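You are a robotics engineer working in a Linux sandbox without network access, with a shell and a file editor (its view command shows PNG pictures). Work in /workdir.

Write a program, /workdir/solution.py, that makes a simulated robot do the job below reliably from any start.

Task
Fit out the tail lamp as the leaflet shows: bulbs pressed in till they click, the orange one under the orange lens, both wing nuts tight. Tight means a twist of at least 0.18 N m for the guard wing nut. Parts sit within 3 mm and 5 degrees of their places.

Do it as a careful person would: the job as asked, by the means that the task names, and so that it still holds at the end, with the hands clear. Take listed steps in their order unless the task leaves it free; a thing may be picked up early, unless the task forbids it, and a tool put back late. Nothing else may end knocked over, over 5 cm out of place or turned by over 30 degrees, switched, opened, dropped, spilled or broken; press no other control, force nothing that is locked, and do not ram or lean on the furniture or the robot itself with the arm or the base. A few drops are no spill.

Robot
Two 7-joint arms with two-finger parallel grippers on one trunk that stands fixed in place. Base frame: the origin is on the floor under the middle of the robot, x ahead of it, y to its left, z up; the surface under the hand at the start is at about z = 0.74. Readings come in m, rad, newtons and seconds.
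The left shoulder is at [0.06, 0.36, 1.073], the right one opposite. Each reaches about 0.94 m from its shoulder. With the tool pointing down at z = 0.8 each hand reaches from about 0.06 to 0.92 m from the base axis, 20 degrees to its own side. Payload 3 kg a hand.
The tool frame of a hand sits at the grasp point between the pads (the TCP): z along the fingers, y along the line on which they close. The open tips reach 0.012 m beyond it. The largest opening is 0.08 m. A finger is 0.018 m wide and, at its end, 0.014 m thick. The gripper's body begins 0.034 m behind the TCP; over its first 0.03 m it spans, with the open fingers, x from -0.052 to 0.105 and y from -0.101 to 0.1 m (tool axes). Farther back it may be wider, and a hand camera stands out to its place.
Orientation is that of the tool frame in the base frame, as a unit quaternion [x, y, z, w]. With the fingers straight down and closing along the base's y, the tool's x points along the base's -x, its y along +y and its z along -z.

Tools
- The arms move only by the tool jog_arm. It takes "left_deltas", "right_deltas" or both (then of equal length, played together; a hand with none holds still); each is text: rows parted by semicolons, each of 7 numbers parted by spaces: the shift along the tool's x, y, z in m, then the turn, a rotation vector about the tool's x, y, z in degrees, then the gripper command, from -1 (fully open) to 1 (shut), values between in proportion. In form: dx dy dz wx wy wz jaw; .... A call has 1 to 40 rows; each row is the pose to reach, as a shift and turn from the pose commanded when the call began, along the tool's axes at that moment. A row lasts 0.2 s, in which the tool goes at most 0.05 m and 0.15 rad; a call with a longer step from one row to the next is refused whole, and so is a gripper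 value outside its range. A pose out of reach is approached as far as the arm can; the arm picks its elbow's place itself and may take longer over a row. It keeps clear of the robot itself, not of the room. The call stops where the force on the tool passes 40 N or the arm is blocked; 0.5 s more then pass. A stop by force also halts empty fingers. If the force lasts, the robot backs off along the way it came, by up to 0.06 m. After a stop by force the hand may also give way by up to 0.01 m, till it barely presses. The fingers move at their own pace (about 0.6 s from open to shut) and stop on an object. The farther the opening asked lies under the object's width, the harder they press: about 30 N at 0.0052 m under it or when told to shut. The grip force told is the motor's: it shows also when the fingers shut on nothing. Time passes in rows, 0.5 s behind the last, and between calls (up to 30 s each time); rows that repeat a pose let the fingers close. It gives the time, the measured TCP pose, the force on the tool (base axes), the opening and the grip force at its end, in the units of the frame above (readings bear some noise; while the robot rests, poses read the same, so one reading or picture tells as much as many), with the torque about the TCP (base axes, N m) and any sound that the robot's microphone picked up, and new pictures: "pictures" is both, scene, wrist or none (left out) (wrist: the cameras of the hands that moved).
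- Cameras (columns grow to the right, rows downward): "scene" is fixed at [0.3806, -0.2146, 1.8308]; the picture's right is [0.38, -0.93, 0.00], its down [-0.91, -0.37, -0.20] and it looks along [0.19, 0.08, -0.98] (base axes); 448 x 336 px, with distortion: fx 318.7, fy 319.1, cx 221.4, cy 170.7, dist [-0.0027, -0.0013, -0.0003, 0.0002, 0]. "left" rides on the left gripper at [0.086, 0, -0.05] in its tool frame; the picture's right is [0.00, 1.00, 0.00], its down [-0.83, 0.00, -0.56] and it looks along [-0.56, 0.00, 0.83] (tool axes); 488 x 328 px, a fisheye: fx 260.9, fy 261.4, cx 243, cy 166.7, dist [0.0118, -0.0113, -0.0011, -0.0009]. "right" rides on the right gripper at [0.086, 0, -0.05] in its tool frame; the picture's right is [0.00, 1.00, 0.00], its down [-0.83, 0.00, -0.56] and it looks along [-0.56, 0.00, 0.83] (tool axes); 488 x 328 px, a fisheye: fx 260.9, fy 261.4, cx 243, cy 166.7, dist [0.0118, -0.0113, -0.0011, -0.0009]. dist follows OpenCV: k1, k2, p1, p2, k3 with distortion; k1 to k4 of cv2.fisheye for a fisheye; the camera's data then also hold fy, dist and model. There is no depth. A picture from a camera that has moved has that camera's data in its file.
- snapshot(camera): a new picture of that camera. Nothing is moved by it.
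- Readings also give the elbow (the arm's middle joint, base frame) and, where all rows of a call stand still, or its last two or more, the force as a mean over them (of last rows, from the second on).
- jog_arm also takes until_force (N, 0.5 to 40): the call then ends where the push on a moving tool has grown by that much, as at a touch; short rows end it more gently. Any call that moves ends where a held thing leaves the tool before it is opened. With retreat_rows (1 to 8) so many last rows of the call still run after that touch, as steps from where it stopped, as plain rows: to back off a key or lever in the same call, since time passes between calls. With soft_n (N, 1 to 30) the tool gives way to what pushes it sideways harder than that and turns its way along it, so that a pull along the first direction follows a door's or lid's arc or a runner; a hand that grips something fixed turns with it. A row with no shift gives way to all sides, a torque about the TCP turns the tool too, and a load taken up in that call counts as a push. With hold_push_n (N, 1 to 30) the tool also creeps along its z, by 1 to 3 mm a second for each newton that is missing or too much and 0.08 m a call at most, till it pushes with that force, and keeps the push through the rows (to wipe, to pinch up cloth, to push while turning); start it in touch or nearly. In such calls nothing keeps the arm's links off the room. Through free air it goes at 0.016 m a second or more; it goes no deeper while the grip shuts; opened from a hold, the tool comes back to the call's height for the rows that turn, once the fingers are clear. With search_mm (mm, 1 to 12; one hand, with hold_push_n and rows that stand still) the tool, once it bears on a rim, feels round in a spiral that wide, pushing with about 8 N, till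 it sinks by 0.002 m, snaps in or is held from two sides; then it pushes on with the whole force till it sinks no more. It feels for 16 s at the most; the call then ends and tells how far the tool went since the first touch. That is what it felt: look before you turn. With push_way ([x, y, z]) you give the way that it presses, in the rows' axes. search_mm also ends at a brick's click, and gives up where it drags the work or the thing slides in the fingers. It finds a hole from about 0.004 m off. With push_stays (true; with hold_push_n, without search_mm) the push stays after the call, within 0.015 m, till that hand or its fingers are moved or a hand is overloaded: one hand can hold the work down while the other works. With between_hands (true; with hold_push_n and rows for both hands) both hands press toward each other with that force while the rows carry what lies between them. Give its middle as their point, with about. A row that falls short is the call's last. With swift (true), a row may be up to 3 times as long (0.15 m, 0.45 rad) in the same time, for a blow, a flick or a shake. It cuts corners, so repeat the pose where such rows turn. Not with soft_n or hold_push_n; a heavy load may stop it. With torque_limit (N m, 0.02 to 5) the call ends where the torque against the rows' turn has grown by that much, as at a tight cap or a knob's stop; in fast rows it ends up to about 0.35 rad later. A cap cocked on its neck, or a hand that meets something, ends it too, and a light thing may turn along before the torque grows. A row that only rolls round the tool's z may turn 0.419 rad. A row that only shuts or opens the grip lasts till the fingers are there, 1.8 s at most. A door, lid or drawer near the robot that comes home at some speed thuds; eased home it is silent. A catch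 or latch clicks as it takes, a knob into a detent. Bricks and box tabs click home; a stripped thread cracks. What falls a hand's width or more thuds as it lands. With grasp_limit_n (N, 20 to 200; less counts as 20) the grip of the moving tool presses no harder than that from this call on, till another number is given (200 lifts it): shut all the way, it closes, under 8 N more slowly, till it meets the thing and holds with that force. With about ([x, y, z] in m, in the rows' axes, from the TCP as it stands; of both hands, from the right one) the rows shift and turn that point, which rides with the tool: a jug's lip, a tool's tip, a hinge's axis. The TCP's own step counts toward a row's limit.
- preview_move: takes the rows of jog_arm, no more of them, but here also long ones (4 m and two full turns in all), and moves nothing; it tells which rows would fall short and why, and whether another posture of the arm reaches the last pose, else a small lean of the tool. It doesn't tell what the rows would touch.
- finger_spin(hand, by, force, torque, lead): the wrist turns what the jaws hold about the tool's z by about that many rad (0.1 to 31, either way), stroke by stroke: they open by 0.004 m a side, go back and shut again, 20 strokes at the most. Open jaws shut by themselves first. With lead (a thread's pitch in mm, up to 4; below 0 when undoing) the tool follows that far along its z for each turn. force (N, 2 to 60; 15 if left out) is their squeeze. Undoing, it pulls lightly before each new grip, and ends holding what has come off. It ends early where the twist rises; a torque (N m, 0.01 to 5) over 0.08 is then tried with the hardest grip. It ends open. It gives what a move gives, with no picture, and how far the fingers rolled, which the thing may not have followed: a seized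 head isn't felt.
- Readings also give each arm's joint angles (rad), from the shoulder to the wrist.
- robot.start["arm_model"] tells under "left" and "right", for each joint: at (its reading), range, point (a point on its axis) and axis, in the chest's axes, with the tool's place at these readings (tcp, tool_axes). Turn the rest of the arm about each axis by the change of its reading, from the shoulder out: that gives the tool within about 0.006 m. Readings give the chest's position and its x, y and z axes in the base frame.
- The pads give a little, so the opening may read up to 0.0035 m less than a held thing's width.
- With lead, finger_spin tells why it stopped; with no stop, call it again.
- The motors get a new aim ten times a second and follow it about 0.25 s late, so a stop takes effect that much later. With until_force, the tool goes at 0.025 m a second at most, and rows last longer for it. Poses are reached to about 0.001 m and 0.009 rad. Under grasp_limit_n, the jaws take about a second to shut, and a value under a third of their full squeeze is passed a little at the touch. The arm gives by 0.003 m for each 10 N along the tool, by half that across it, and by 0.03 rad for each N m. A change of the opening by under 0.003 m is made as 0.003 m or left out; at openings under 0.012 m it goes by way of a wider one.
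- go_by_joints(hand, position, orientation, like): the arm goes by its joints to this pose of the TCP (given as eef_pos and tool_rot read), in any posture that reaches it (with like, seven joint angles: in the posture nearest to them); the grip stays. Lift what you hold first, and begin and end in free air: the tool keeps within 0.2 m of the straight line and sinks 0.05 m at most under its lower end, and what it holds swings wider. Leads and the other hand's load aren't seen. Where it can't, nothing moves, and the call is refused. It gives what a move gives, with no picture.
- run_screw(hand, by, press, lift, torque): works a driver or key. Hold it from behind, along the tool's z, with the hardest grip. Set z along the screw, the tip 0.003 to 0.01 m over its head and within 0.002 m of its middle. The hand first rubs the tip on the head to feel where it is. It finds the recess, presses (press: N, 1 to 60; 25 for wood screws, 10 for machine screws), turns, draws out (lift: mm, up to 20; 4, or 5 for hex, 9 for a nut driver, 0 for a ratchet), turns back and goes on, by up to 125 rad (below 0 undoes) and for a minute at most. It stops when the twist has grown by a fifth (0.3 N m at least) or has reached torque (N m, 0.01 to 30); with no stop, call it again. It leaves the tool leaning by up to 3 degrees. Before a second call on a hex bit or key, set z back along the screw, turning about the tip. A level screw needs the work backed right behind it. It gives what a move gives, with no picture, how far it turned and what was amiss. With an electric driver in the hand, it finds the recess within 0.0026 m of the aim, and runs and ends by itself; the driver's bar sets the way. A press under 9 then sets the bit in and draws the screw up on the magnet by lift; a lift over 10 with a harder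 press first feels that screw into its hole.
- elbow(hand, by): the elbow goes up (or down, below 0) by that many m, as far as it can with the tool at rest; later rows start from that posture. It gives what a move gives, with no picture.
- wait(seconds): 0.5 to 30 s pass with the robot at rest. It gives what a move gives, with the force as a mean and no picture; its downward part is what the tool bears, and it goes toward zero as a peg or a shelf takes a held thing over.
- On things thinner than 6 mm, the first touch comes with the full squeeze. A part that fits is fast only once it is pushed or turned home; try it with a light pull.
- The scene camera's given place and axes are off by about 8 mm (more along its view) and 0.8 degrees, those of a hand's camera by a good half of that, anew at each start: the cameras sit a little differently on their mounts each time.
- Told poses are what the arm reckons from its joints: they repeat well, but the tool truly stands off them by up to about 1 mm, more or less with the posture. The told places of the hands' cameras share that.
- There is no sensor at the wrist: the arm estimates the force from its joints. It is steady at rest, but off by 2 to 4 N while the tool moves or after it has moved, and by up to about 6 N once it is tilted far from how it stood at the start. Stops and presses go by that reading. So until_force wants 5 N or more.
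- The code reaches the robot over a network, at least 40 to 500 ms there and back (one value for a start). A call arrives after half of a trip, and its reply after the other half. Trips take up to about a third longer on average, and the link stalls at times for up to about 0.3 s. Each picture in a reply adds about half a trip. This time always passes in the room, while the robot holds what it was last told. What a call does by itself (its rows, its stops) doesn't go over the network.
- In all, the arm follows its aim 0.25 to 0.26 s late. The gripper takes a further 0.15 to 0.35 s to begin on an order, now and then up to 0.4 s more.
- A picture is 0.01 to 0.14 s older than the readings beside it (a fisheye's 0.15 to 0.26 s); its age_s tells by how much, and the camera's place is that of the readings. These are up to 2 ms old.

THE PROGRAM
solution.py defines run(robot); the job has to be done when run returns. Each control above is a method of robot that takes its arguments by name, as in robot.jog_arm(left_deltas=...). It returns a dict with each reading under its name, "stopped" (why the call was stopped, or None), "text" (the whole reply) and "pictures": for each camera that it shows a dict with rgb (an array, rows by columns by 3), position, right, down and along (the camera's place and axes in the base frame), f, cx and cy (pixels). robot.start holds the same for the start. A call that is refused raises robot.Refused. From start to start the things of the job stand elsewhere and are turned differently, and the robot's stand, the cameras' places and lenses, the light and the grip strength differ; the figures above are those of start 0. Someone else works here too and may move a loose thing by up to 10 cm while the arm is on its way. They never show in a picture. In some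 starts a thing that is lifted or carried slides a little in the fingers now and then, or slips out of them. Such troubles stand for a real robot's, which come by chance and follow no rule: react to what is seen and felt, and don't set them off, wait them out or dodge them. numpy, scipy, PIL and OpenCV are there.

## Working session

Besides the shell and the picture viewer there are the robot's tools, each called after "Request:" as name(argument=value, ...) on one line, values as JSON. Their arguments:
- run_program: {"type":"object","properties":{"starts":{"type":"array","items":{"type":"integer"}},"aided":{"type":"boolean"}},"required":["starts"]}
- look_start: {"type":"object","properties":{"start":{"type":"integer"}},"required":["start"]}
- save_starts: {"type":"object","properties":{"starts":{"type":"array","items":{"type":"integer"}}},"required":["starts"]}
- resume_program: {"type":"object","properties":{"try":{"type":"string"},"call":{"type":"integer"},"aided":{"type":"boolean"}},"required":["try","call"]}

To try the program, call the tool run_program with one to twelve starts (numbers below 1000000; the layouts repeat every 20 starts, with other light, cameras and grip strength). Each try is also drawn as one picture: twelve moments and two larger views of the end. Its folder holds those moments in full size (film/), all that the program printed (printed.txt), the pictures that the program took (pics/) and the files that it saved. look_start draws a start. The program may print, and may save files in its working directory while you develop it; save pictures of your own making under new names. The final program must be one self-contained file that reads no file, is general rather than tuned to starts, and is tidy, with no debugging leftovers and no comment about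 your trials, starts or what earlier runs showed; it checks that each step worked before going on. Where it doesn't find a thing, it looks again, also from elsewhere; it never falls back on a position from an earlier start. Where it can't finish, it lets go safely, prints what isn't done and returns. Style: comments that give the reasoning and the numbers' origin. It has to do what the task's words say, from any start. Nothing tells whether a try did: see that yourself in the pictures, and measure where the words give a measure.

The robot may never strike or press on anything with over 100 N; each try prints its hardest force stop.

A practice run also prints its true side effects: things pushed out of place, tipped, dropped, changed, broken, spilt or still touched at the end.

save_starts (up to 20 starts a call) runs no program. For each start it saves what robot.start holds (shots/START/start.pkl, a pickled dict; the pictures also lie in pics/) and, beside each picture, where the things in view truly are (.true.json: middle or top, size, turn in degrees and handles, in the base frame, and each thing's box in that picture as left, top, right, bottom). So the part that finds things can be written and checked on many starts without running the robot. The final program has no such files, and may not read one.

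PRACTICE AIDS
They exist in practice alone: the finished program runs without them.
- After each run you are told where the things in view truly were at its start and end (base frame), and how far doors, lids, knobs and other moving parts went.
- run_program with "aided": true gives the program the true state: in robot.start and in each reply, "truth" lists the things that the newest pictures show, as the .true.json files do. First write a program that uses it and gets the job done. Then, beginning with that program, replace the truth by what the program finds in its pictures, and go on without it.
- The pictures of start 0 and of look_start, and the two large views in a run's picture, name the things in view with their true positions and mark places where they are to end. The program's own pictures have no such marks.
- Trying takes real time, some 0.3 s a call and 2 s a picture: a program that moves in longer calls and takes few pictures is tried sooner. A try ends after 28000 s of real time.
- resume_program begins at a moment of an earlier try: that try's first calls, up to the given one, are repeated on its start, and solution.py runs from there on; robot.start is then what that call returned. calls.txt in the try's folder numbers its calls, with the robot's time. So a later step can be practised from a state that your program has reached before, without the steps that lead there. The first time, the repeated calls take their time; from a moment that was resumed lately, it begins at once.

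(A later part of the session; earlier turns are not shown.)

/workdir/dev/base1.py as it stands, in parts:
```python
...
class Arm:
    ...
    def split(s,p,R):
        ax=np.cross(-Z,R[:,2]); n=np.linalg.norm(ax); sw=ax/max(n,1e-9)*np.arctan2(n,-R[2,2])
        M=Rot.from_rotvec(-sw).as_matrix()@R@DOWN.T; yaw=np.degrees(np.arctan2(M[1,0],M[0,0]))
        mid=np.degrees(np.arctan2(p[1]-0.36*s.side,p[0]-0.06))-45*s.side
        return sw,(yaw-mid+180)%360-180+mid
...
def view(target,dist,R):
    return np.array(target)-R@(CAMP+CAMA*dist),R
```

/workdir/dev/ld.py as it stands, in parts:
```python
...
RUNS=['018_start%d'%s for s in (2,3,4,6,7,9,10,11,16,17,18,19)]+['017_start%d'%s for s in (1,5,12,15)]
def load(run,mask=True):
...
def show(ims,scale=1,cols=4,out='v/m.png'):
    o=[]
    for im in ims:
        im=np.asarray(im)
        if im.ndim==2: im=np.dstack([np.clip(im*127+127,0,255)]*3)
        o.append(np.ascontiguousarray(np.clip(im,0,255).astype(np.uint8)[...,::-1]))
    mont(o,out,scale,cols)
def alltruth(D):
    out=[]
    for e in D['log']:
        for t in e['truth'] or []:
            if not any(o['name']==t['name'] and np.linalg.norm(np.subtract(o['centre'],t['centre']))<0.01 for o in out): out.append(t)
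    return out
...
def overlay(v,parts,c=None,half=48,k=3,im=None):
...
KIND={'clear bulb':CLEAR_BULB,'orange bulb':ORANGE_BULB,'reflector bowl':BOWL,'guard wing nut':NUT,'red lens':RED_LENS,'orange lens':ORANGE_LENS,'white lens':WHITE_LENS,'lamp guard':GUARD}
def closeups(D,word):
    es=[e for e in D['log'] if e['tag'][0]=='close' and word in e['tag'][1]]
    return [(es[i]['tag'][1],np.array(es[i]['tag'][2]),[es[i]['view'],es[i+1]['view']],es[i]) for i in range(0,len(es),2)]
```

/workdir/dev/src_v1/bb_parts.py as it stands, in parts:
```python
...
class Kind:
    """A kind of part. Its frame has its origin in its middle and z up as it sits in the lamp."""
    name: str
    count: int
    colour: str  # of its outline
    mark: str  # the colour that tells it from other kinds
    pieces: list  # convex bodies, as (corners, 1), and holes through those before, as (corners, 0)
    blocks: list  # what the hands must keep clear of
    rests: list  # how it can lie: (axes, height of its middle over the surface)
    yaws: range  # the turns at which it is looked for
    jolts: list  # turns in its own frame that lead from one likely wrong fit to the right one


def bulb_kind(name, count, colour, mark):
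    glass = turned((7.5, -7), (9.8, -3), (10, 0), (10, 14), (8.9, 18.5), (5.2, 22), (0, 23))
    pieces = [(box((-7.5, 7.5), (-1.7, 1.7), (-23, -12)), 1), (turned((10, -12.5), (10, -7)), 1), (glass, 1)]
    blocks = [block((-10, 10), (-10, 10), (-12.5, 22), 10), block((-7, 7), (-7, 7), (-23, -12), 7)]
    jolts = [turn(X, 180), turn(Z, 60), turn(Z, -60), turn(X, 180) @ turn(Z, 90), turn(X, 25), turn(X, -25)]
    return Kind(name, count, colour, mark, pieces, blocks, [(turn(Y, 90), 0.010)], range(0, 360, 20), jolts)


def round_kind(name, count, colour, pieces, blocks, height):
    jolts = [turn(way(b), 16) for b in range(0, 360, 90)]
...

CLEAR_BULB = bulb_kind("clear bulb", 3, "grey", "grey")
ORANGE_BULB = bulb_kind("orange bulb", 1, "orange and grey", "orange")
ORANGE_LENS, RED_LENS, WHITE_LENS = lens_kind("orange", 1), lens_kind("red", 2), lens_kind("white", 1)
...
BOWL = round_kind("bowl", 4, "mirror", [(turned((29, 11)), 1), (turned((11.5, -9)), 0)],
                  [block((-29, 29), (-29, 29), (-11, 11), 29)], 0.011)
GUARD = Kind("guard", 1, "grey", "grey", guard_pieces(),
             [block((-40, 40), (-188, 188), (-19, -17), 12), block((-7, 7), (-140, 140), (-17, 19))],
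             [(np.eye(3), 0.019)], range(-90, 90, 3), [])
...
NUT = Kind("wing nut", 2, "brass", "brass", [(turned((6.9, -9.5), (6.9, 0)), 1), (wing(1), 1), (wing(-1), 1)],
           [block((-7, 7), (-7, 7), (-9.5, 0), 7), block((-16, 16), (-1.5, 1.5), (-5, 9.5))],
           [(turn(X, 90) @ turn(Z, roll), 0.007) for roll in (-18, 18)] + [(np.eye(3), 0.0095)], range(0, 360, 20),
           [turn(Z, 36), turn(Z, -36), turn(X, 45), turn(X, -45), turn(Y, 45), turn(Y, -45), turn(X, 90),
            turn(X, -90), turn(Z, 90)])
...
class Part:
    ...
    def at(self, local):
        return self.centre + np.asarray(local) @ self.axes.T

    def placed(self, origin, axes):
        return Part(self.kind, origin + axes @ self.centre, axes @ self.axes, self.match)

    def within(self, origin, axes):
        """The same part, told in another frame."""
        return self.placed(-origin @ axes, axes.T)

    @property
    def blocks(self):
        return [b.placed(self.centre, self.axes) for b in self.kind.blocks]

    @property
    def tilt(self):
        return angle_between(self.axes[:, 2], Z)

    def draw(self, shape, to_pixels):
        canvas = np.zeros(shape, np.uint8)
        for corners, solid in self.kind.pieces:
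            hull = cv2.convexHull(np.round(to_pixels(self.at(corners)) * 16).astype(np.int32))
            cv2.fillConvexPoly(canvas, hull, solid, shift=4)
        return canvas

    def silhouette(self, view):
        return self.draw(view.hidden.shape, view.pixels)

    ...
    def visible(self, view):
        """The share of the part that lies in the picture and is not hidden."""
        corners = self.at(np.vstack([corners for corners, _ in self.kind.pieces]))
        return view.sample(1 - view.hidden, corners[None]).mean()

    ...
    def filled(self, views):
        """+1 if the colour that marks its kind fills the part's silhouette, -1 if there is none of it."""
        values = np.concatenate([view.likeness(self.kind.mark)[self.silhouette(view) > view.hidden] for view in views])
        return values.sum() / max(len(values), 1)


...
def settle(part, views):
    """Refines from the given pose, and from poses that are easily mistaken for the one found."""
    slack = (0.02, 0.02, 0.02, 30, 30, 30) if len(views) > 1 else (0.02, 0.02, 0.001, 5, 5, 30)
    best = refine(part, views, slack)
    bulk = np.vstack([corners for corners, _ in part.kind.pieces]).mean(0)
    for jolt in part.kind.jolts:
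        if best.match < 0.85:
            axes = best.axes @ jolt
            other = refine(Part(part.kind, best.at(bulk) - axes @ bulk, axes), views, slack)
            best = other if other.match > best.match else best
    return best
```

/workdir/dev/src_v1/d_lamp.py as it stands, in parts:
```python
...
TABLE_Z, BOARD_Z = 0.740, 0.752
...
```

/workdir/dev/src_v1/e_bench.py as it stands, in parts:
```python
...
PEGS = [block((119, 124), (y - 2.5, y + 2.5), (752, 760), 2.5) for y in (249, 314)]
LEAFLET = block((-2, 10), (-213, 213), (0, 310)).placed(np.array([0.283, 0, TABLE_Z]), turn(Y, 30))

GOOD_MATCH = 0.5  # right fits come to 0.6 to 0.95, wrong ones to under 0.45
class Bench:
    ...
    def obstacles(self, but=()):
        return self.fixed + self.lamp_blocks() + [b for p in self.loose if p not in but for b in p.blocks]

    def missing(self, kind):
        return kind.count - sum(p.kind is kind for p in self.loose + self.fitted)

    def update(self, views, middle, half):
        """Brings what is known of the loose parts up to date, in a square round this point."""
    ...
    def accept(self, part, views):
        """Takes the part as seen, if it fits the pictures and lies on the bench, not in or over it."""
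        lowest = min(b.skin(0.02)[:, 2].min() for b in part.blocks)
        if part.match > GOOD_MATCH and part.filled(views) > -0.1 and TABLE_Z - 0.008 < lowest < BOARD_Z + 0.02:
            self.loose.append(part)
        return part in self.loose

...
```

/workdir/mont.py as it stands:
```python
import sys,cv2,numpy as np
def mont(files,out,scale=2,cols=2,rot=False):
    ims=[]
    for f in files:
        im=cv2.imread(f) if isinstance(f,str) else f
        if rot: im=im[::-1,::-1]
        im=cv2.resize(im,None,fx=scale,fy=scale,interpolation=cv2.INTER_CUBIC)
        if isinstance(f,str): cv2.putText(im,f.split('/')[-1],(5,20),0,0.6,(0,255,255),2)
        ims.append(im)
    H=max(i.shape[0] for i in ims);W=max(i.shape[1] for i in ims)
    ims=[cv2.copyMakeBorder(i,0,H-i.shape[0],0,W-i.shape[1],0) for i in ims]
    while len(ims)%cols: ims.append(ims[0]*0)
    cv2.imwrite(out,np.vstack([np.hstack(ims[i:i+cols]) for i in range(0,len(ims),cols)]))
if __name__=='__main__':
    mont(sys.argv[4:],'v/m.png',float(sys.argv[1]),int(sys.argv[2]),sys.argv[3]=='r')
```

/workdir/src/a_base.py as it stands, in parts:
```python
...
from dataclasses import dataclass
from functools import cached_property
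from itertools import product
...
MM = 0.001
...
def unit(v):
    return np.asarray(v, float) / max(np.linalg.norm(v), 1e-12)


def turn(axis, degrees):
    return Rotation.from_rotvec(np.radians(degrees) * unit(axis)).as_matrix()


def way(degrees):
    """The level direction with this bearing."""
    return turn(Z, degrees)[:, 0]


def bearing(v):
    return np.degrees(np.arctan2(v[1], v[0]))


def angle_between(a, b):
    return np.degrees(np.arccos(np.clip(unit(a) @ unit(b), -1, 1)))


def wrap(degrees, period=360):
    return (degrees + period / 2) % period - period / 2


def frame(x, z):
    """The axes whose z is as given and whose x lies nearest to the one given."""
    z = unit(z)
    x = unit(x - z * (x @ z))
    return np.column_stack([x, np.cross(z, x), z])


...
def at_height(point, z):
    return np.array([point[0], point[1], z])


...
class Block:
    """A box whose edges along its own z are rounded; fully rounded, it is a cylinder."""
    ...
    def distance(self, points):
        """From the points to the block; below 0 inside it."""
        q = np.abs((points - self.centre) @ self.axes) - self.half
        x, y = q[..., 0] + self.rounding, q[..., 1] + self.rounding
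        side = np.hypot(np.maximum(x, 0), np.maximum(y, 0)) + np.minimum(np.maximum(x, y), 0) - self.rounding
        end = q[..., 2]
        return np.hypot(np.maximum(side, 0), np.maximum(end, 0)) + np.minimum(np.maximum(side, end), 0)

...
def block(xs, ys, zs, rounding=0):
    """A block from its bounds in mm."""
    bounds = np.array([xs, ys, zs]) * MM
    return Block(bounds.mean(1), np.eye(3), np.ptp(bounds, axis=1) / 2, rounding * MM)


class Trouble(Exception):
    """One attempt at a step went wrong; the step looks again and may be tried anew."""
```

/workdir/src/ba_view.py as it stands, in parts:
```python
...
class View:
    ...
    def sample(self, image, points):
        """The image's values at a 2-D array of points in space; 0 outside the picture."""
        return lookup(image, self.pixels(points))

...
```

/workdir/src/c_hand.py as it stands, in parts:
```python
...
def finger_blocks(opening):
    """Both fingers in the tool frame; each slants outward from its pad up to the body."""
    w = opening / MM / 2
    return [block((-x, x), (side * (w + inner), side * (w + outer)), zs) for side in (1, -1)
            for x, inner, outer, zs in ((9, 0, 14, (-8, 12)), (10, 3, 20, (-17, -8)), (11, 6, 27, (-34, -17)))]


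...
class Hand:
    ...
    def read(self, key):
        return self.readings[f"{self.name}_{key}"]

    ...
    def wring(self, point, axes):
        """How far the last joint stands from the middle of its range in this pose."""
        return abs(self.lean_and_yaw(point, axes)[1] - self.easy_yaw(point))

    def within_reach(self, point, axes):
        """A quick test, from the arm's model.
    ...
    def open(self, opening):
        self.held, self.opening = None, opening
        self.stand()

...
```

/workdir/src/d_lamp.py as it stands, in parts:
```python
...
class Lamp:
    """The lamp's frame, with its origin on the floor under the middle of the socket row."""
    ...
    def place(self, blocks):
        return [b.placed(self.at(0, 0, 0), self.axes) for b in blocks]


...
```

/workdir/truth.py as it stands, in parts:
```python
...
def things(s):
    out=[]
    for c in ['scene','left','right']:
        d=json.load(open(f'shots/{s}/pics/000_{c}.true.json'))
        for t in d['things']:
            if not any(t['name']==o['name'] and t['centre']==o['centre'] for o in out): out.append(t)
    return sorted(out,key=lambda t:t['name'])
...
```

```bash
cd /workdir && python3 - <<'E'
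def sub(f,a,b):
    s=open(f).read(); assert a in s,(f,a); open(f,'w').write(s.replace(a,b))
sub('src/a_base.py','from functools import cached_property','from functools import cached_property, lru_cache')
sub('src/a_base.py','''class Trouble(Exception):''','''def distances(points, blocks, cap):
    """From each point to the nearest block, up to the cap."""
    flat = points.reshape(-1, 3)
    nearest = np.full(len(flat), cap)
    for b in blocks:
        bound, near = np.abs(b.axes) @ b.half + cap, np.arange(len(flat))
        for axis in (2, 1, 0):
            near = near[np.abs(flat[near, axis] - b.centre[axis]) < bound[axis]]
        nearest[near] = np.minimum(nearest[near], b.distance(flat[near]))
    return nearest.reshape(points.shape[:-1])


class Trouble(Exception):''')
sub('src/bb_parts.py','''    @property
    def tilt(self):''','''    @property
    def corners(self):
        return self.at(np.vstack([corners for corners, _ in self.kind.pieces]))

    @property
    def skin(self):
        return np.vstack([b.skin(0.008) for b in self.blocks])

    @property
    def tilt(self):''')
sub('src/bb_parts.py','''        corners = self.at(np.vstack([corners for corners, _ in self.kind.pieces]))
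        return view.sample(1 - view.hidden, corners[None]).mean()''','''        return view.sample(1 - view.hidden, self.corners[None]).mean()''')
sub('src/bb_parts.py','''    bulk = np.vstack([corners for corners, _ in part.kind.pieces]).mean(0)
''','''    bulk = (part.corners.mean(0) - part.centre) @ part.axes
''')
sub('src/e_bench.py','LEAFLET = block((-2, 10), (-213, 213), (0, 310))','LEAFLET = block((-2, 60), (-240, 240), (0, 310))')
sub('src/e_bench.py','''        lowest = min(b.skin(0.02)[:, 2].min() for b in part.blocks)
        if part.match > GOOD_MATCH and part.filled(views) > -0.1 and TABLE_Z - 0.008 < lowest < BOARD_Z + 0.02:
            self.loose.append(part)
''','''        lies = TABLE_Z - 0.008 < part.skin[:, 2].min() < BOARD_Z + 0.02
        apart = distances(part.skin, self.obstacles(), 0.01).min() > -0.007
        if part.match > GOOD_MATCH and part.filled(views) > part.kind.least_fill and lies and apart:
            self.loose.append(part)
''')
sub('src/bb_parts.py','''    jolts: list  # turns in its own frame that lead from one likely wrong fit to the right one
''','''    jolts: list  # turns in its own frame that lead from one likely wrong fit to the right one
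    least_fill: float = -0.1  # see Part.filled
''')
sub('src/bb_parts.py','def bulb_kind(name, count, colour, mark):','def bulb_kind(name, count, colour, mark, least_fill):')
sub('src/bb_parts.py','range(0, 360, 20), jolts)\n\n\ndef round','range(0, 360, 20), jolts, least_fill)\n\n\ndef round')
sub('src/bb_parts.py','"grey", "grey")\nORANGE_BULB','"grey", "grey", -0.1)\nORANGE_BULB')
sub('src/bb_parts.py','"orange and grey", "orange")','"orange and grey", "orange", -0.5)')
E
cat > src/f_grasps.py <<'E'
# ------------------------------------------------------------------------------------------------
# Grasps: the ways to take each kind of part, and the room that the hand needs for them
# ------------------------------------------------------------------------------------------------

@dataclass(eq=False)
class Grasp:
    tcp: np.ndarray
    axes: np.ndarray
    opening: float  # on the way in and out
    width: float  # that the jaws read when shut on the part
    cost: float = 0.0
    slack: float = 2.5 * MM  # by how much that reading may be off

    @property
    def pose(self):
        return self.tcp, self.axes

    def backed_off(self, distance):
        return self.tcp - distance * self.axes[:, 2], self.axes


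def round_grasps(part, direct):
    """Across the top of a bowl or lens. The pads take 8 mm of a bowl's wall, and stay above a lens's flange."""
    rise, width = (0.015, 0.057) if part.kind is BOWL else (0.0105, 0.056)
    ups = [part.axes[:, 2]] if direct else [part.axes[:, 2], Z]
    for up, yaw, lean in product(ups, range(0, 360, 15), (0, 8) if direct else (0, 12, 24)):
        axes = frame(way(yaw), -up) @ turn(Y, -lean)
        for opening, extra in ((0.070, 0), (0.064, 1)):
            yield Grasp(part.centre + rise * part.axes[:, 2], axes, opening, width, lean / 4 + extra)


def bulb_grasps(part, direct):
    """A direct grasp takes the collar's end, camera toward the blade, and leaves the dome to the other hand."""
    dome = part.axes[:, 2]
    level = unit(at_height(dome, 0))
    ways = [(frame(-dome, -Z + dome * dome[2]), (-6, -9))]
    if not direct:
        ways = [(frame(side * level, -Z), (-9, -3, 3, 9, 15)) for side in (1, -1)]
    for axes, alongs in ways:
        for along, roll, rise, opening in product(alongs, (0, 12, -12, 24, -24), (6, 8), (28, 25)):
            rolled = axes @ turn(X, roll)
            cost = abs(roll) / 8 + (rise - 6) / 2 + (28 - opening) / 3 + abs(along - (-6 if direct else 3)) / 6
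            yield Grasp(part.centre + (along * dome - rise * rolled[:, 2]) * MM, rolled, opening * MM, 0.019, cost)
    for side, aside in product((90, -90), (0, 3, -3)) if not direct else ():
        axes = frame(turn(Z, side) @ level, -Z)  # end to end, for a bulb that lies against something
        yield Grasp(part.centre + (aside * axes[:, 0] + 5 * Z) * MM, axes, 0.054, 0.045, 6 + abs(aside) / 3, 5 * MM)


def guard_grasps(part, direct):
    """By the middle of its bar, 14 by 6 mm. A leaning hand reaches farther, but lets the guard rock."""
    for side, lean in product((1, -1), (0,) if direct else range(10, 40, 3)):
        across = unit(part.axes[:, 0] * part.axes[0, 0])
        axes = turn(np.cross(across, Z), lean) @ frame(side * part.axes[:, 1], -Z)
        width = 0.0136 if direct else 0.0155
        yield Grasp(part.at([0, 0, 0.016]) - 0.004 * axes[:, 2], axes, 0.028, width, lean / 10)


def nut_grasps(part, direct):
    """A standing nut is taken by the flats of its wings and a lying one by their tips.

    One tip lies on the ground, so the fingertips go right down. A nut that is too far off or too
    hemmed in for that is pinched anyhow.
    """
    wings = unit(at_height(part.axes[:, 2], 0))
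    ground = part.corners[:, 2].min()
    if part.tilt < 15:
        for side in (1, -1):
            yield Grasp(part.centre + 0.013 * Z, frame(side * part.axes[:, 0], -Z), 0.016, 0.003)
    elif abs(part.tilt - 90) < 15 and abs(part.axes[2, 0]) < 0.6:
        for side, (opening, extra) in product((1,) if direct else (1, -1), ((0.042, 0), (0.037, 1))):
            tcp = at_height(part.centre + 0.003 * (1 + side) * wings, ground + FINGERTIP + MM)
            yield Grasp(tcp, frame(side * wings, -Z), opening, 0.030, extra)
    for yaw, lean in product(range(0, 360, 15), (0, 8, 16, 24)) if not direct else ():
        axes = frame(way(yaw), -Z) @ turn(Y, -lean)
        span = (part.corners - part.centre) @ axes[:, 1]
        middle = part.centre + axes[:, 1] * (span.max() + span.min()) / 2
        corner = axes @ [0.009, 0, FINGERTIP]  # the fingertip's lowest edge
        tcp = at_height(middle - 0.007 * axes[:, 2], ground + MM - corner[2])
        askew = abs(wrap(yaw - bearing(wings) - 90, 180))  # best along its axis, between base and wings
        yield Grasp(tcp, axes, round(np.ptp(span) + 0.009, 3), 0.020, 3 + lean / 8 + askew / 10, 0.014)


def grasps(part, direct):
    """The direct grasps serve to fit the part; the others only to lay it down in a better place."""
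    ways = {CLEAR_BULB: bulb_grasps, ORANGE_BULB: bulb_grasps, GUARD: guard_grasps, NUT: nut_grasps}
    return list(ways.get(part.kind, round_grasps)(part, direct))


@lru_cache
def hand_skin(opening, width):
    """Points on the hand, with the fingers both open and shut, and the extra room that each needs.

    The body meets things far harder than the fingers do, so it keeps farther off.
    """
    fingers = np.vstack([b.skin(0.0045) for b in finger_blocks(opening) + finger_blocks(width)])
    body = np.vstack([b.skin(0.012) for b in BODY_BLOCKS])
    return np.vstack([fingers, body]), np.r_[np.zeros(len(fingers)), np.full(len(body), 5 * MM)]


def room(poses, opening, width, obstacles, cap):
    """The gap between the hand and the nearest obstacle in each of the poses."""
    points, extra = hand_skin(opening, width)
    placed = np.array([tcp + points @ axes.T for tcp, axes in poses])
    return np.minimum((distances(placed, obstacles, cap + extra.max()) - extra).min(1), cap)


def ranked(hand, options, obstacles):
    """The grasps that this hand can reach and has room for, as (cost, grasp), the best first."""
    scored = []
    for g in options:
        if hand.within_reach(*g.pose):
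            gap = room([g.pose], g.opening, g.width, obstacles, 6 * MM)[0]
            if gap > 1.2 * MM:
                scored.append((g.cost + (6 * MM - gap) ** 2 / (2 * MM) ** 2 + (hand.wring(*g.pose) / 120) ** 2, g))
    return sorted(scored, key=lambda pair: pair[0])


E
cat > t3.py <<'E'
exec(open('dev/ld.py').read())
from truth import things
class FH(Hand):
    def __init__(s,name): s.name=name; s.side=1 if name=='left' else -1; s.shoulder=np.array([0.06,0.36*s.side,1.073])
L,R=FH('left'),FH('right')
def part_of(t):
    k=KIND[t['name']]; c=np.array(t['centre'])
    if 'bulb' in t['name'] or 'nut' in t['name']:
        A=turn(Z,t['yaw'])@turn(X,t['tilt'])
        if k is NUT: A=A@turn(Z,18)
    elif k is GUARD: A=turn(Z,t['yaw']+90)
    else: A=np.eye(3)
    return Part(k,c,A)
for s in range(20):
    T=things(s); h=[t for t in T if 'hous' in t['name']][0]
    b=Bench(Lamp(np.array(h['centre'])+[0.0043,-0.0056,0],0)); b.loose=[part_of(t) for t in T if t['name'] in KIND]
    out=''; t0=time.time()
    ground=[Block(g.centre-Z*0.0015,g.axes,g.half) for g in b.ground]
    for kinds in ((CLEAR_BULB,ORANGE_BULB),(BOWL,),(ORANGE_LENS,RED_LENS,WHITE_LENS),(GUARD,),(NUT,)):
        while True:
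            ps=[p for p in b.loose if p.kind in kinds]
            if not ps: break
            best=None
            for direct in (True,False):
                opts=[(c,hd,p,g) for p in ps for hd in ((L,) if direct and kinds[0] in (CLEAR_BULB,NUT) else (L,R)) for c,g in ranked(hd,grasps(p,direct),b.obstacles([p])+ground)[:1]]
                if opts: best=min(opts,key=lambda o:o[0]); break
            if not best: out+=' NONE:%s%s'%(ps[0].kind.name,ps[0].centre); b.loose.remove(ps[0]); continue
            c,hd,p,g=best; b.loose.remove(p)
            if not direct or c>3: out+=' [%s %s c%.1f lean%.0f w%.0f %s]'%(p.kind.name,'direct' if direct else 'RELOC',c,angle_between(g.axes[:,2],-Z),g.width*1000,hd.name[0])
    print(s,'%.1fs'%(time.time()-t0),out)
E
python3 t3.py
```

```text
0 2.7s  [clear bulb direct c7.5 lean12 w19 l] [clear bulb RELOC c0.1 lean0 w19 l] [guard RELOC c1.3 lean13 w16 r] [wing nut direct c3.6 lean0 w30 l] [wing nut direct c4.5 lean0 w30 l]
1 2.7s  [orange bulb RELOC c2.2 lean0 w19 l] [guard RELOC c1.0 lean10 w16 r] [wing nut direct c3.1 lean0 w30 l] [wing nut RELOC c2.9 lean0 w30 l]
2 3.3s  [clear bulb direct c7.7 lean0 w19 l] NONE:clear bulb[0.474 0.167 0.75 ] [wing nut direct c3.1 lean0 w30 l] [wing nut direct c3.6 lean0 w30 l]
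3 3.0s  [clear bulb direct c7.2 lean12 w19 l] [orange bulb RELOC c3.0 lean0 w19 r] [wing nut direct c3.1 lean0 w30 l] [wing nut RELOC c2.9 lean0 w30 l]
4 3.1s  [clear bulb direct c7.2 lean12 w19 l] [clear bulb direct c8.1 lean12 w19 l] [orange bulb RELOC c0.1 lean0 w19 l] [wing nut direct c3.8 lean0 w30 l]
5 2.5s  [orange bulb direct c7.8 lean12 w19 l] NONE:clear bulb[0.617 0.266 0.762] [guard RELOC c3.1 lean31 w16 r] [wing nut RELOC c7.1 lean8 w20 l] [wing nut RELOC c12.8 lean24 w20 l]
6 2.8s  [clear bulb direct c7.5 lean12 w19 l] [guard RELOC c1.3 lean13 w16 l] [wing nut direct c4.2 lean0 w30 l] [wing nut RELOC c6.4 lean0 w20 l]
7 2.8s  [clear bulb direct c8.0 lean12 w19 l] [clear bulb RELOC c0.1 lean0 w19 l] [guard RELOC c1.3 lean13 w16 l] [wing nut direct c4.1 lean0 w30 l] [wing nut direct c4.4 lean0 w30 l]
8 2.7s  [clear bulb direct c7.0 lean12 w19 l] [clear bulb RELOC c0.1 lean0 w19 l] [guard RELOC c1.3 lean13 w16 l] [wing nut direct c3.6 lean0 w30 l] [wing nut RELOC c6.3 lean0 w20 l]
9 4.5s  [orange bulb RELOC c0.1 lean0 w19 l] [clear bulb RELOC c0.1 lean0 w19 l] [clear bulb RELOC c8.3 lean0 w45 l] [guard RELOC c1.0 lean10 w16 r] [wing nut direct c3.3 lean0 w30 l] NONE:wing nut[0.776 0.328 0.75 ]
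10 4.0s  [clear bulb direct c4.2 lean35 w19 l] [clear bulb direct c6.4 lean0 w19 l] [clear bulb RELOC c7.4 lean12 w19 l] [orange bulb RELOC c12.2 lean0 w45 l] [guard RELOC c1.3 lean13 w16 r] [wing nut direct c3.5 lean0 w30 l]
11 3.0s  [guard RELOC c1.3 lean13 w16 r] [wing nut RELOC c6.4 lean0 w20 l]
12 4.5s  [clear bulb RELOC c2.1 lean0 w19 l] [clear bulb RELOC c2.3 lean0 w19 l] [orange bulb RELOC c2.4 lean0 w19 l] [guard RELOC c2.2 lean22 w16 r] [wing nut RELOC c4.2 lean0 w30 l] [wing nut RELOC c9.0 lean16 w20 l]
13 2.4s  [orange bulb direct c8.0 lean12 w19 l] [clear bulb RELOC c0.1 lean0 w19 l] [guard RELOC c3.4 lean34 w16 l] [wing nut direct c3.4 lean0 w30 l] [wing nut RELOC c8.7 lean16 w20 l]
14 5.7s  [clear bulb RELOC c2.1 lean0 w19 l] [clear bulb RELOC c6.8 lean0 w45 l] [orange bulb RELOC c7.2 lean12 w19 r] [wing nut direct c3.5 lean0 w30 l] [wing nut RELOC c6.6 lean0 w20 l]
15 4.9s  [orange bulb direct c4.4 lean0 w19 l] [clear bulb RELOC c2.1 lean0 w19 r] NONE:clear bulb[0.563 0.203 0.762] NONE:clear bulb[0.587 0.244 0.762] [wing nut direct c3.4 lean0 w30 l] [wing nut RELOC c6.7 lean0 w20 l]
16 3.6s  [clear bulb direct c8.1 lean12 w19 l] NONE:clear bulb[0.574 0.234 0.762] [wing nut RELOC c2.9 lean0 w30 l] [wing nut RELOC c9.8 lean0 w20 l]
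17 4.2s  [clear bulb RELOC c1.6 lean0 w19 l] [orange bulb RELOC c2.2 lean0 w19 l] NONE:clear bulb[0.666 0.272 0.762] [guard RELOC c3.1 lean31 w16 r] [wing nut direct c5.1 lean0 w30 l] [wing nut RELOC c6.3 lean0 w20 l]
18 4.0s  [orange bulb RELOC c7.0 lean12 w19 l] NONE:clear bulb[0.527 0.249 0.762] [wing nut direct c3.4 lean0 w30 l] [wing nut RELOC c2.9 lean0 w30 l]
19 2.6s  [clear bulb direct c7.0 lean12 w19 l] NONE:orange bulb[0.57  0.113 0.762] [wing nut direct c4.5 lean0 w30 l] [wing nut RELOC c2.9 lean0 w30 l]
```

```bash
cd /workdir && python3 - <<'E'
def sub(f,a,b):
    s=open(f).read(); assert a in s,(f,a); open(f,'w').write(s.replace(a,b))
sub('src/f_grasps.py','''def ranked(hand, options, obstacles):
    """The grasps that this hand can reach and has room for, as (cost, grasp), the best first."""
    scored = []
    for g in options:
        if hand.within_reach(*g.pose):
            gap = room([g.pose], g.opening, g.width, obstacles, 6 * MM)[0]
            if gap > 1.2 * MM:
                scored.append((g.cost + (6 * MM - gap) ** 2 / (2 * MM) ** 2 + (hand.wring(*g.pose) / 120) ** 2, g))
''','''def ranked(hand, options, obstacles, ground):
    """The grasps that this hand can reach and has room for, as (cost, grasp), the best first."""
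    scored, ample = [], 6 * MM
    # Fingers may come close to the ground's top at no cost, but not to the board's edge.
    obstacles = obstacles + [b.placed(-ample * Z, np.eye(3)) for b in ground]
    for g in options:
        if hand.within_reach(*g.pose) and room([g.pose], g.opening, g.width, ground, MM)[0] > 0:
            gap = room([g.pose], g.opening, g.width, obstacles, ample)[0]
            if gap > 1.2 * MM:
                scored.append((g.cost + ((ample - gap) / (2 * MM)) ** 2 + (hand.wring(*g.pose) / 120) ** 2, g))
''')
E
cat > t4.py <<'E'
exec(open('dev/ld.py').read())
out={}
for r in RUNS[int(sys.argv[1]):int(sys.argv[2])]:
    D=load(r); m,H,yaw=D['info']['left']; b=Bench(Lamp(H,yaw)); t0=time.time()
    b.update([e['view'] for e in D['log'] if e['tag']=='survey'],b.lamp.at(0,0,0),0.5)
    s=' MISSING %s'%[k.name for k in KINDS if b.missing(k)]
    for name,c,views,e in closeups(D,''):
        b.update(views,c,0.05)
        ps=[p for p in b.loose if p.kind is KIND[name]]; p=min(ps,key=lambda p:np.linalg.norm(p.centre-c)) if ps else None
        t=min([t for t in e['truth'] if t['name']==name],key=lambda t:np.linalg.norm(c-t['centre']),default=None)
        if p is None or t is None: s+=' %s LOST'%name; continue
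        d=np.linalg.norm(p.centre-t['centre'])*1000; dt=min(abs(p.tilt-t['tilt']),999)
        s+=' %s %.1f/%.0f/%.2f%s'%(name[0]+name.split()[-1][:2],d,dt,p.match,' !!!' if d>2.5 or dt>8 else '')
    print(r,'%.0fs'%(time.time()-t0),s,[k.name for k in KINDS if b.missing(k)])
    pickle.dump((H,yaw,[(KINDS.index(p.kind),p.centre,p.axes) for p in b.loose]),open('v/state_%s.pkl'%r.split('start')[1],'wb'))
E
(OMP_NUM_THREADS=1 python3 t4.py 0 8 > v/a.txt 2>&1 & OMP_NUM_THREADS=1 python3 t4.py 8 16 > v/b.txt 2>&1; wait); cat v/a.txt v/b.txt
```

```text
018_start2 3s  MISSING [] obu 3.2/4/0.78 !!! cbu 1.5/2/0.87 cbu 1.5/1/0.92 cbu 1.5/0/0.84 gnu 1.0/1/0.84 gnu 1.6/1/0.89 rbo 0.9/0/0.88 rbo 0.7/1/0.86 rbo 0.4/0/0.90 rbo 0.4/0/0.89 []
018_start3 3s  MISSING [] obu 1.3/5/0.72 cbu 1.3/1/0.92 cbu 1.3/2/0.90 cbu 1.2/0/0.93 gnu 1.7/1/0.85 gnu 0.7/1/0.86 rbo 2.2/1/0.84 rbo 1.5/0/0.93 rbo 2.3/1/0.91 rbo 2.0/1/0.92 []
018_start4 4s  MISSING [] obu 1.5/1/0.81 cbu 1.3/1/0.89 cbu 2.4/0/0.85 cbu 2.6/3/0.82 !!! gnu 1.5/2/0.83 gnu 1.7/2/0.84 rbo 0.6/1/0.77 rbo 0.6/1/0.79 rbo 0.5/1/0.81 rbo 0.4/1/0.77 []
018_start6 4s  MISSING [] obu 1.4/3/0.82 cbu 0.9/0/0.85 cbu 0.9/1/0.88 cbu 0.6/2/0.81 gnu 0.9/1/0.82 gnu 1.5/0/0.89 rbo 0.8/1/0.89 rbo 0.7/1/0.89 rbo 0.3/1/0.88 rbo 0.8/1/0.88 []
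018_start7 4s  MISSING [] obu 1.2/3/0.77 cbu 0.3/0/0.92 cbu 1.2/1/0.91 cbu 1.1/1/0.90 gnu 0.3/0/0.83 gnu 0.8/0/0.82 rbo 0.6/1/0.72 rbo 0.8/1/0.81 rbo 1.2/1/0.79 rbo 1.0/0/0.84 []
018_start9 5s  MISSING [] obu 1.5/1/0.81 cbu 1.0/2/0.80 cbu 1.3/1/0.83 cbu 2.0/1/0.79 gnu 3.3/3/0.83 !!! gnu 2.6/0/0.79 !!! rbo 0.6/1/0.93 rbo 0.8/0/0.88 rbo 0.9/1/0.90 rbo 0.9/1/0.88 []
018_start10 4s  MISSING [] obu 3.6/6/0.62 !!! cbu 1.8/3/0.87 cbu 1.3/1/0.88 cbu 1.4/1/0.88 gnu 2.0/2/0.89 gnu 1.5/2/0.83 rbo 1.1/0/0.88 rbo 1.1/1/0.88 rbo 1.4/0/0.91 rbo 1.5/1/0.90 []
018_start11 4s  MISSING [] obu 1.8/5/0.78 cbu 1.7/1/0.90 cbu 2.0/0/0.84 cbu 1.3/2/0.81 gnu 2.0/2/0.89 gnu 1.5/2/0.78 rbo 0.4/0/0.83 rbo 0.5/1/0.86 rbo 0.6/1/0.87 rbo 0.7/1/0.89 []
018_start16 4s  MISSING [] obu 0.8/3/0.71 cbu 1.2/1/0.91 cbu 0.8/1/0.89 cbu 1.7/2/0.89 gnu 0.4/2/0.85 gnu 0.5/0/0.82 rbo 0.2/0/0.86 rbo 0.8/0/0.80 rbo 0.5/0/0.89 rbo 0.6/0/0.88 []
018_start17 5s  MISSING [] obu 1.1/4/0.70 cbu 0.9/0/0.88 cbu 0.8/1/0.85 cbu 0.5/2/0.83 gnu 1.5/1/0.84 gnu 1.5/5/0.67 rbo 0.4/0/0.78 rbo 0.8/0/0.81 rbo 1.0/0/0.87 rbo 0.5/0/0.84 []
018_start18 4s  MISSING [] obu 1.7/2/0.77 cbu 1.6/1/0.90 cbu 2.0/1/0.87 cbu 1.5/2/0.78 gnu 1.3/1/0.88 gnu 2.3/2/0.81 rbo 0.7/0/0.80 rbo 0.4/0/0.83 rbo 0.7/0/0.82 rbo 0.9/1/0.73 []
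018_start19 4s  MISSING [] obu 1.3/2/0.72 cbu 0.8/2/0.91 cbu 1.5/0/0.89 cbu 1.4/0/0.92 gnu 1.7/0/0.81 gnu 0.9/4/0.86 rbo 0.6/0/0.84 rbo 0.8/1/0.86 rbo 0.6/1/0.88 rbo 0.9/1/0.87 []
017_start1 4s  MISSING [] obu 2.9/3/0.76 !!! cbu 2.1/1/0.93 cbu 2.6/1/0.91 !!! cbu 1.9/1/0.93 gnu 2.3/1/0.87 gnu 1.7/2/0.86 rbo 0.9/1/0.74 rbo 0.8/0/0.79 rbo 0.7/1/0.74 rbo 0.6/1/0.75 []
017_start5 4s  MISSING [] obu 0.8/1/0.79 cbu 1.0/2/0.93 cbu 1.1/0/0.92 cbu 1.2/2/0.82 gnu 0.7/2/0.88 gnu 1.6/1/0.90 rbo 1.4/0/0.84 rbo 1.0/0/0.86 rbo 1.6/0/0.87 rbo 1.4/0/0.89 []
017_start12 4s  MISSING [] obu 0.8/4/0.75 cbu 0.9/2/0.94 cbu 1.3/0/0.91 cbu 54.9/32/0.91 !!! gnu 1.1/2/0.88 gnu 1.1/2/0.87 rbo 0.6/0/0.93 rbo 0.5/0/0.93 rbo 0.4/0/0.92 rbo 0.7/1/0.92 ['clear bulb']
017_start15 4s  MISSING [] obu 1.5/3/0.75 cbu 1.5/2/0.88 cbu 0.6/1/0.89 cbu 1.2/2/0.87 gnu 1.4/1/0.85 gnu 2.4/1/0.88 rbo 0.2/0/0.83 rbo 0.5/0/0.87 rbo 0.6/1/0.81 rbo 0.4/0/0.88 []
```

```bash
cd /workdir && cat > t5.py <<'E'
exec(open('dev/ld.py').read())
r='017_start12'
D=load(r); m,H,yaw=D['info']['left']; b=Bench(Lamp(H,yaw))
acc=b.accept
def a(p,v):
    apart=distances(p.skin, b.obstacles(), 0.01).min()
    ok=acc(p,v)
    if 'bulb' in p.kind.name: print('  ',p.kind.name,p.centre,'%.0f %.2f %.2f apart %.4f'%(p.tilt,p.match,p.filled(v),apart),ok,len(v))
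    return ok
b.accept=a
b.update([e['view'] for e in D['log'] if e['tag']=='survey'],b.lamp.at(0,0,0),0.5)
ims=[]
for name,c,views,e in closeups(D,'bulb'):
    print(name,c); b.update(views,c,0.05); ims+=[overlay(v,b.loose,c,80,3) for v in views]
show(ims,1,4)
for r in RUNS[:12]:
    D=load(r); m,H,yaw=D['info']['left']; b=Bench(Lamp(H,yaw))
    b.update([e['view'] for e in D['log'] if e['tag']=='survey'],b.lamp.at(0,0,0),0.5)
    h=[t for t in alltruth(D) if 'hous' in t['name']][0]
    s=r+' dH %s %s '%(((H-h['centre'])[:2]-[0.0043,-0.0056])*1000,((D['info']['right'][1]-h['centre'])[:2]-[0.0043,-0.0056])*1000)
    for name,c,views,e in closeups(D,'u'):
        b.update(views,c,0.05); p=min(b.loose,key=lambda p:np.linalg.norm(p.centre-c)); d=(p.centre-c)*1000
        s+=' %s(%.1f %.1f %.1f|%.1f)'%(name[0],*d,d@p.axes[:,2])
    print(s)
E
python3 t5.py
```

```text
   orange bulb [0.578 0.313 0.759] 88 0.71 0.15 apart 0.0100 True 2
   clear bulb [0.568 0.269 0.751] 90 0.88 0.83 apart 0.0100 True 2
   clear bulb [0.562 0.028 0.75 ] 88 0.95 0.82 apart 0.0100 True 2
   clear bulb [ 0.822 -0.499  0.751] 94 0.89 0.73 apart -0.0101 False 1
   clear bulb [ 0.793 -0.457  0.776] 84 0.89 0.68 apart -0.0070 True 2
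orange bulb [0.579 0.315 0.756]
   orange bulb [0.579 0.315 0.757] 71 0.75 0.26 apart 0.0100 True 2
   clear bulb [0.568 0.269 0.752] 91 0.93 0.81 apart 0.0100 True 2
clear bulb [0.561 0.028 0.75 ]
   clear bulb [0.561 0.027 0.751] 88 0.94 0.87 apart 0.0100 True 2
clear bulb [0.568 0.269 0.75 ]
   orange bulb [0.579 0.315 0.756] 70 0.80 0.28 apart 0.0100 True 2
   clear bulb [0.568 0.269 0.751] 90 0.91 0.85 apart 0.0100 True 2
clear bulb [0.586 0.217 0.757]
018_start2 dH [0.5   0.404] [ 0.025 -0.823]  o(1.9 1.3 -2.2|2.2) c(1.4 0.3 -0.4|1.2) c(0.5 1.3 -0.7|0.2) c(1.4 0.6 -0.2|-0.8) g(0.7 0.7 0.0|-1.0) g(1.1 1.1 -0.2|1.3)
018_start3 dH [-0.783  0.493] [-0.804  1.246]  o(-0.5 0.7 -0.9|0.3) c(0.0 1.3 0.0|-1.0) c(-0.9 0.6 -0.8|-1.1) c(-0.1 1.1 -0.2|0.9) g(-0.7 1.4 -0.5|1.1) g(0.4 0.4 -0.4|0.0)
018_start4 dH [0.167 0.18 ] [-0.245 -0.953]  o(-1.2 0.1 -0.9|-0.3) c(0.5 0.9 -0.7|-0.3) c(0.4 0.8 -2.2|-0.9) c(-0.2 0.8 -2.5|-0.9) g(0.7 -0.1 -1.3|0.6) g(-0.2 0.7 -1.5|0.7)
018_start6 dH [-0.7   -0.177] [-0.919 -0.269]  o(-0.9 0.1 -1.2|0.6) c(0.2 0.6 -0.7|0.5) c(0.6 -0.2 -0.6|0.6) c(-0.2 0.5 0.1|0.6) g(-0.4 0.4 -0.7|-0.3) g(-0.2 0.3 -1.4|-0.2)
018_start7 dH [0.355 0.145] [0.297 0.131]  o(0.8 0.8 -0.5|1.0) c(0.3 -0.1 -0.0|0.2) c(0.9 0.8 -0.0|0.5) c(0.7 0.8 -0.3|-1.0) g(0.0 -0.2 -0.1|0.2) g(0.4 0.3 -0.6|-0.3)
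018_start9 dH [-0.577 -0.287] [-0.55   0.447]  o(-1.3 -0.6 -0.5|0.1) c(-0.7 -0.5 -0.4|-0.0) c(-0.6 -1.1 -0.3|1.2) c(-1.3 -1.1 0.9|1.4) g(-0.1 -0.9 -3.2|-0.8) g(0.0 -1.6 -2.1|-1.1)
018_start10 dH [-1.164  0.213] [-0.216  0.748]  o(0.4 -1.5 -3.3|-0.5) c(-1.6 0.5 0.6|-0.1) c(-0.8 0.6 -0.8|1.1) c(-1.1 0.3 -0.8|-0.6) g(-1.9 0.1 -0.4|1.4) g(-0.8 0.8 -1.0|1.1)
018_start11 dH [0.221 1.046] [-0.155 -0.63 ]  o(0.7 1.5 -0.5|0.2) c(0.3 1.6 0.3|0.0) c(-0.6 1.8 0.6|1.7) c(0.3 1.1 -0.5|0.3) g(-0.5 1.3 -1.4|1.4) g(0.6 1.0 -0.9|-1.1)
018_start16 dH [-0.577 -0.26 ] [-0.037 -0.129]  o(-0.8 0.2 0.2|-0.3) c(-0.5 -1.0 0.2|0.4) c(-0.2 -0.0 0.8|-0.1) c(-0.6 1.1 1.2|1.2) g(-0.0 -0.3 -0.2|0.0) g(-0.2 -0.5 0.1|0.2)
018_start17 dH [-0.569 -0.143] [ 0.366 -0.494]  o(-0.6 -0.6 -0.7|0.6) c(0.1 0.9 -0.0|0.7) c(-0.3 0.5 -0.6|0.4) c(0.1 -0.4 -0.3|-0.3) g(-1.0 0.5 -0.9|-0.8) g(-1.2 0.8 0.0|0.3)
018_start18 dH [0.38  1.594] [-0.006  0.174]  o(0.0 1.7 -0.0|-0.2) c(1.1 0.8 -0.8|1.4) c(1.0 1.4 -1.0|1.5) c(-0.0 1.5 0.2|1.5) g(1.0 0.5 -0.7|0.5) g(0.5 2.3 -0.3|-1.7)
018_start19 dH [0.22 0.59] [-0.616 -0.141]  o(0.1 1.1 -0.7|1.1) c(-0.4 0.7 0.1|0.7) c(-0.4 1.5 -0.3|0.5) c(1.2 0.8 0.0|1.3) g(-0.1 1.4 -0.8|-1.4) g(-0.0 0.5 -0.8|-0.3)
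```

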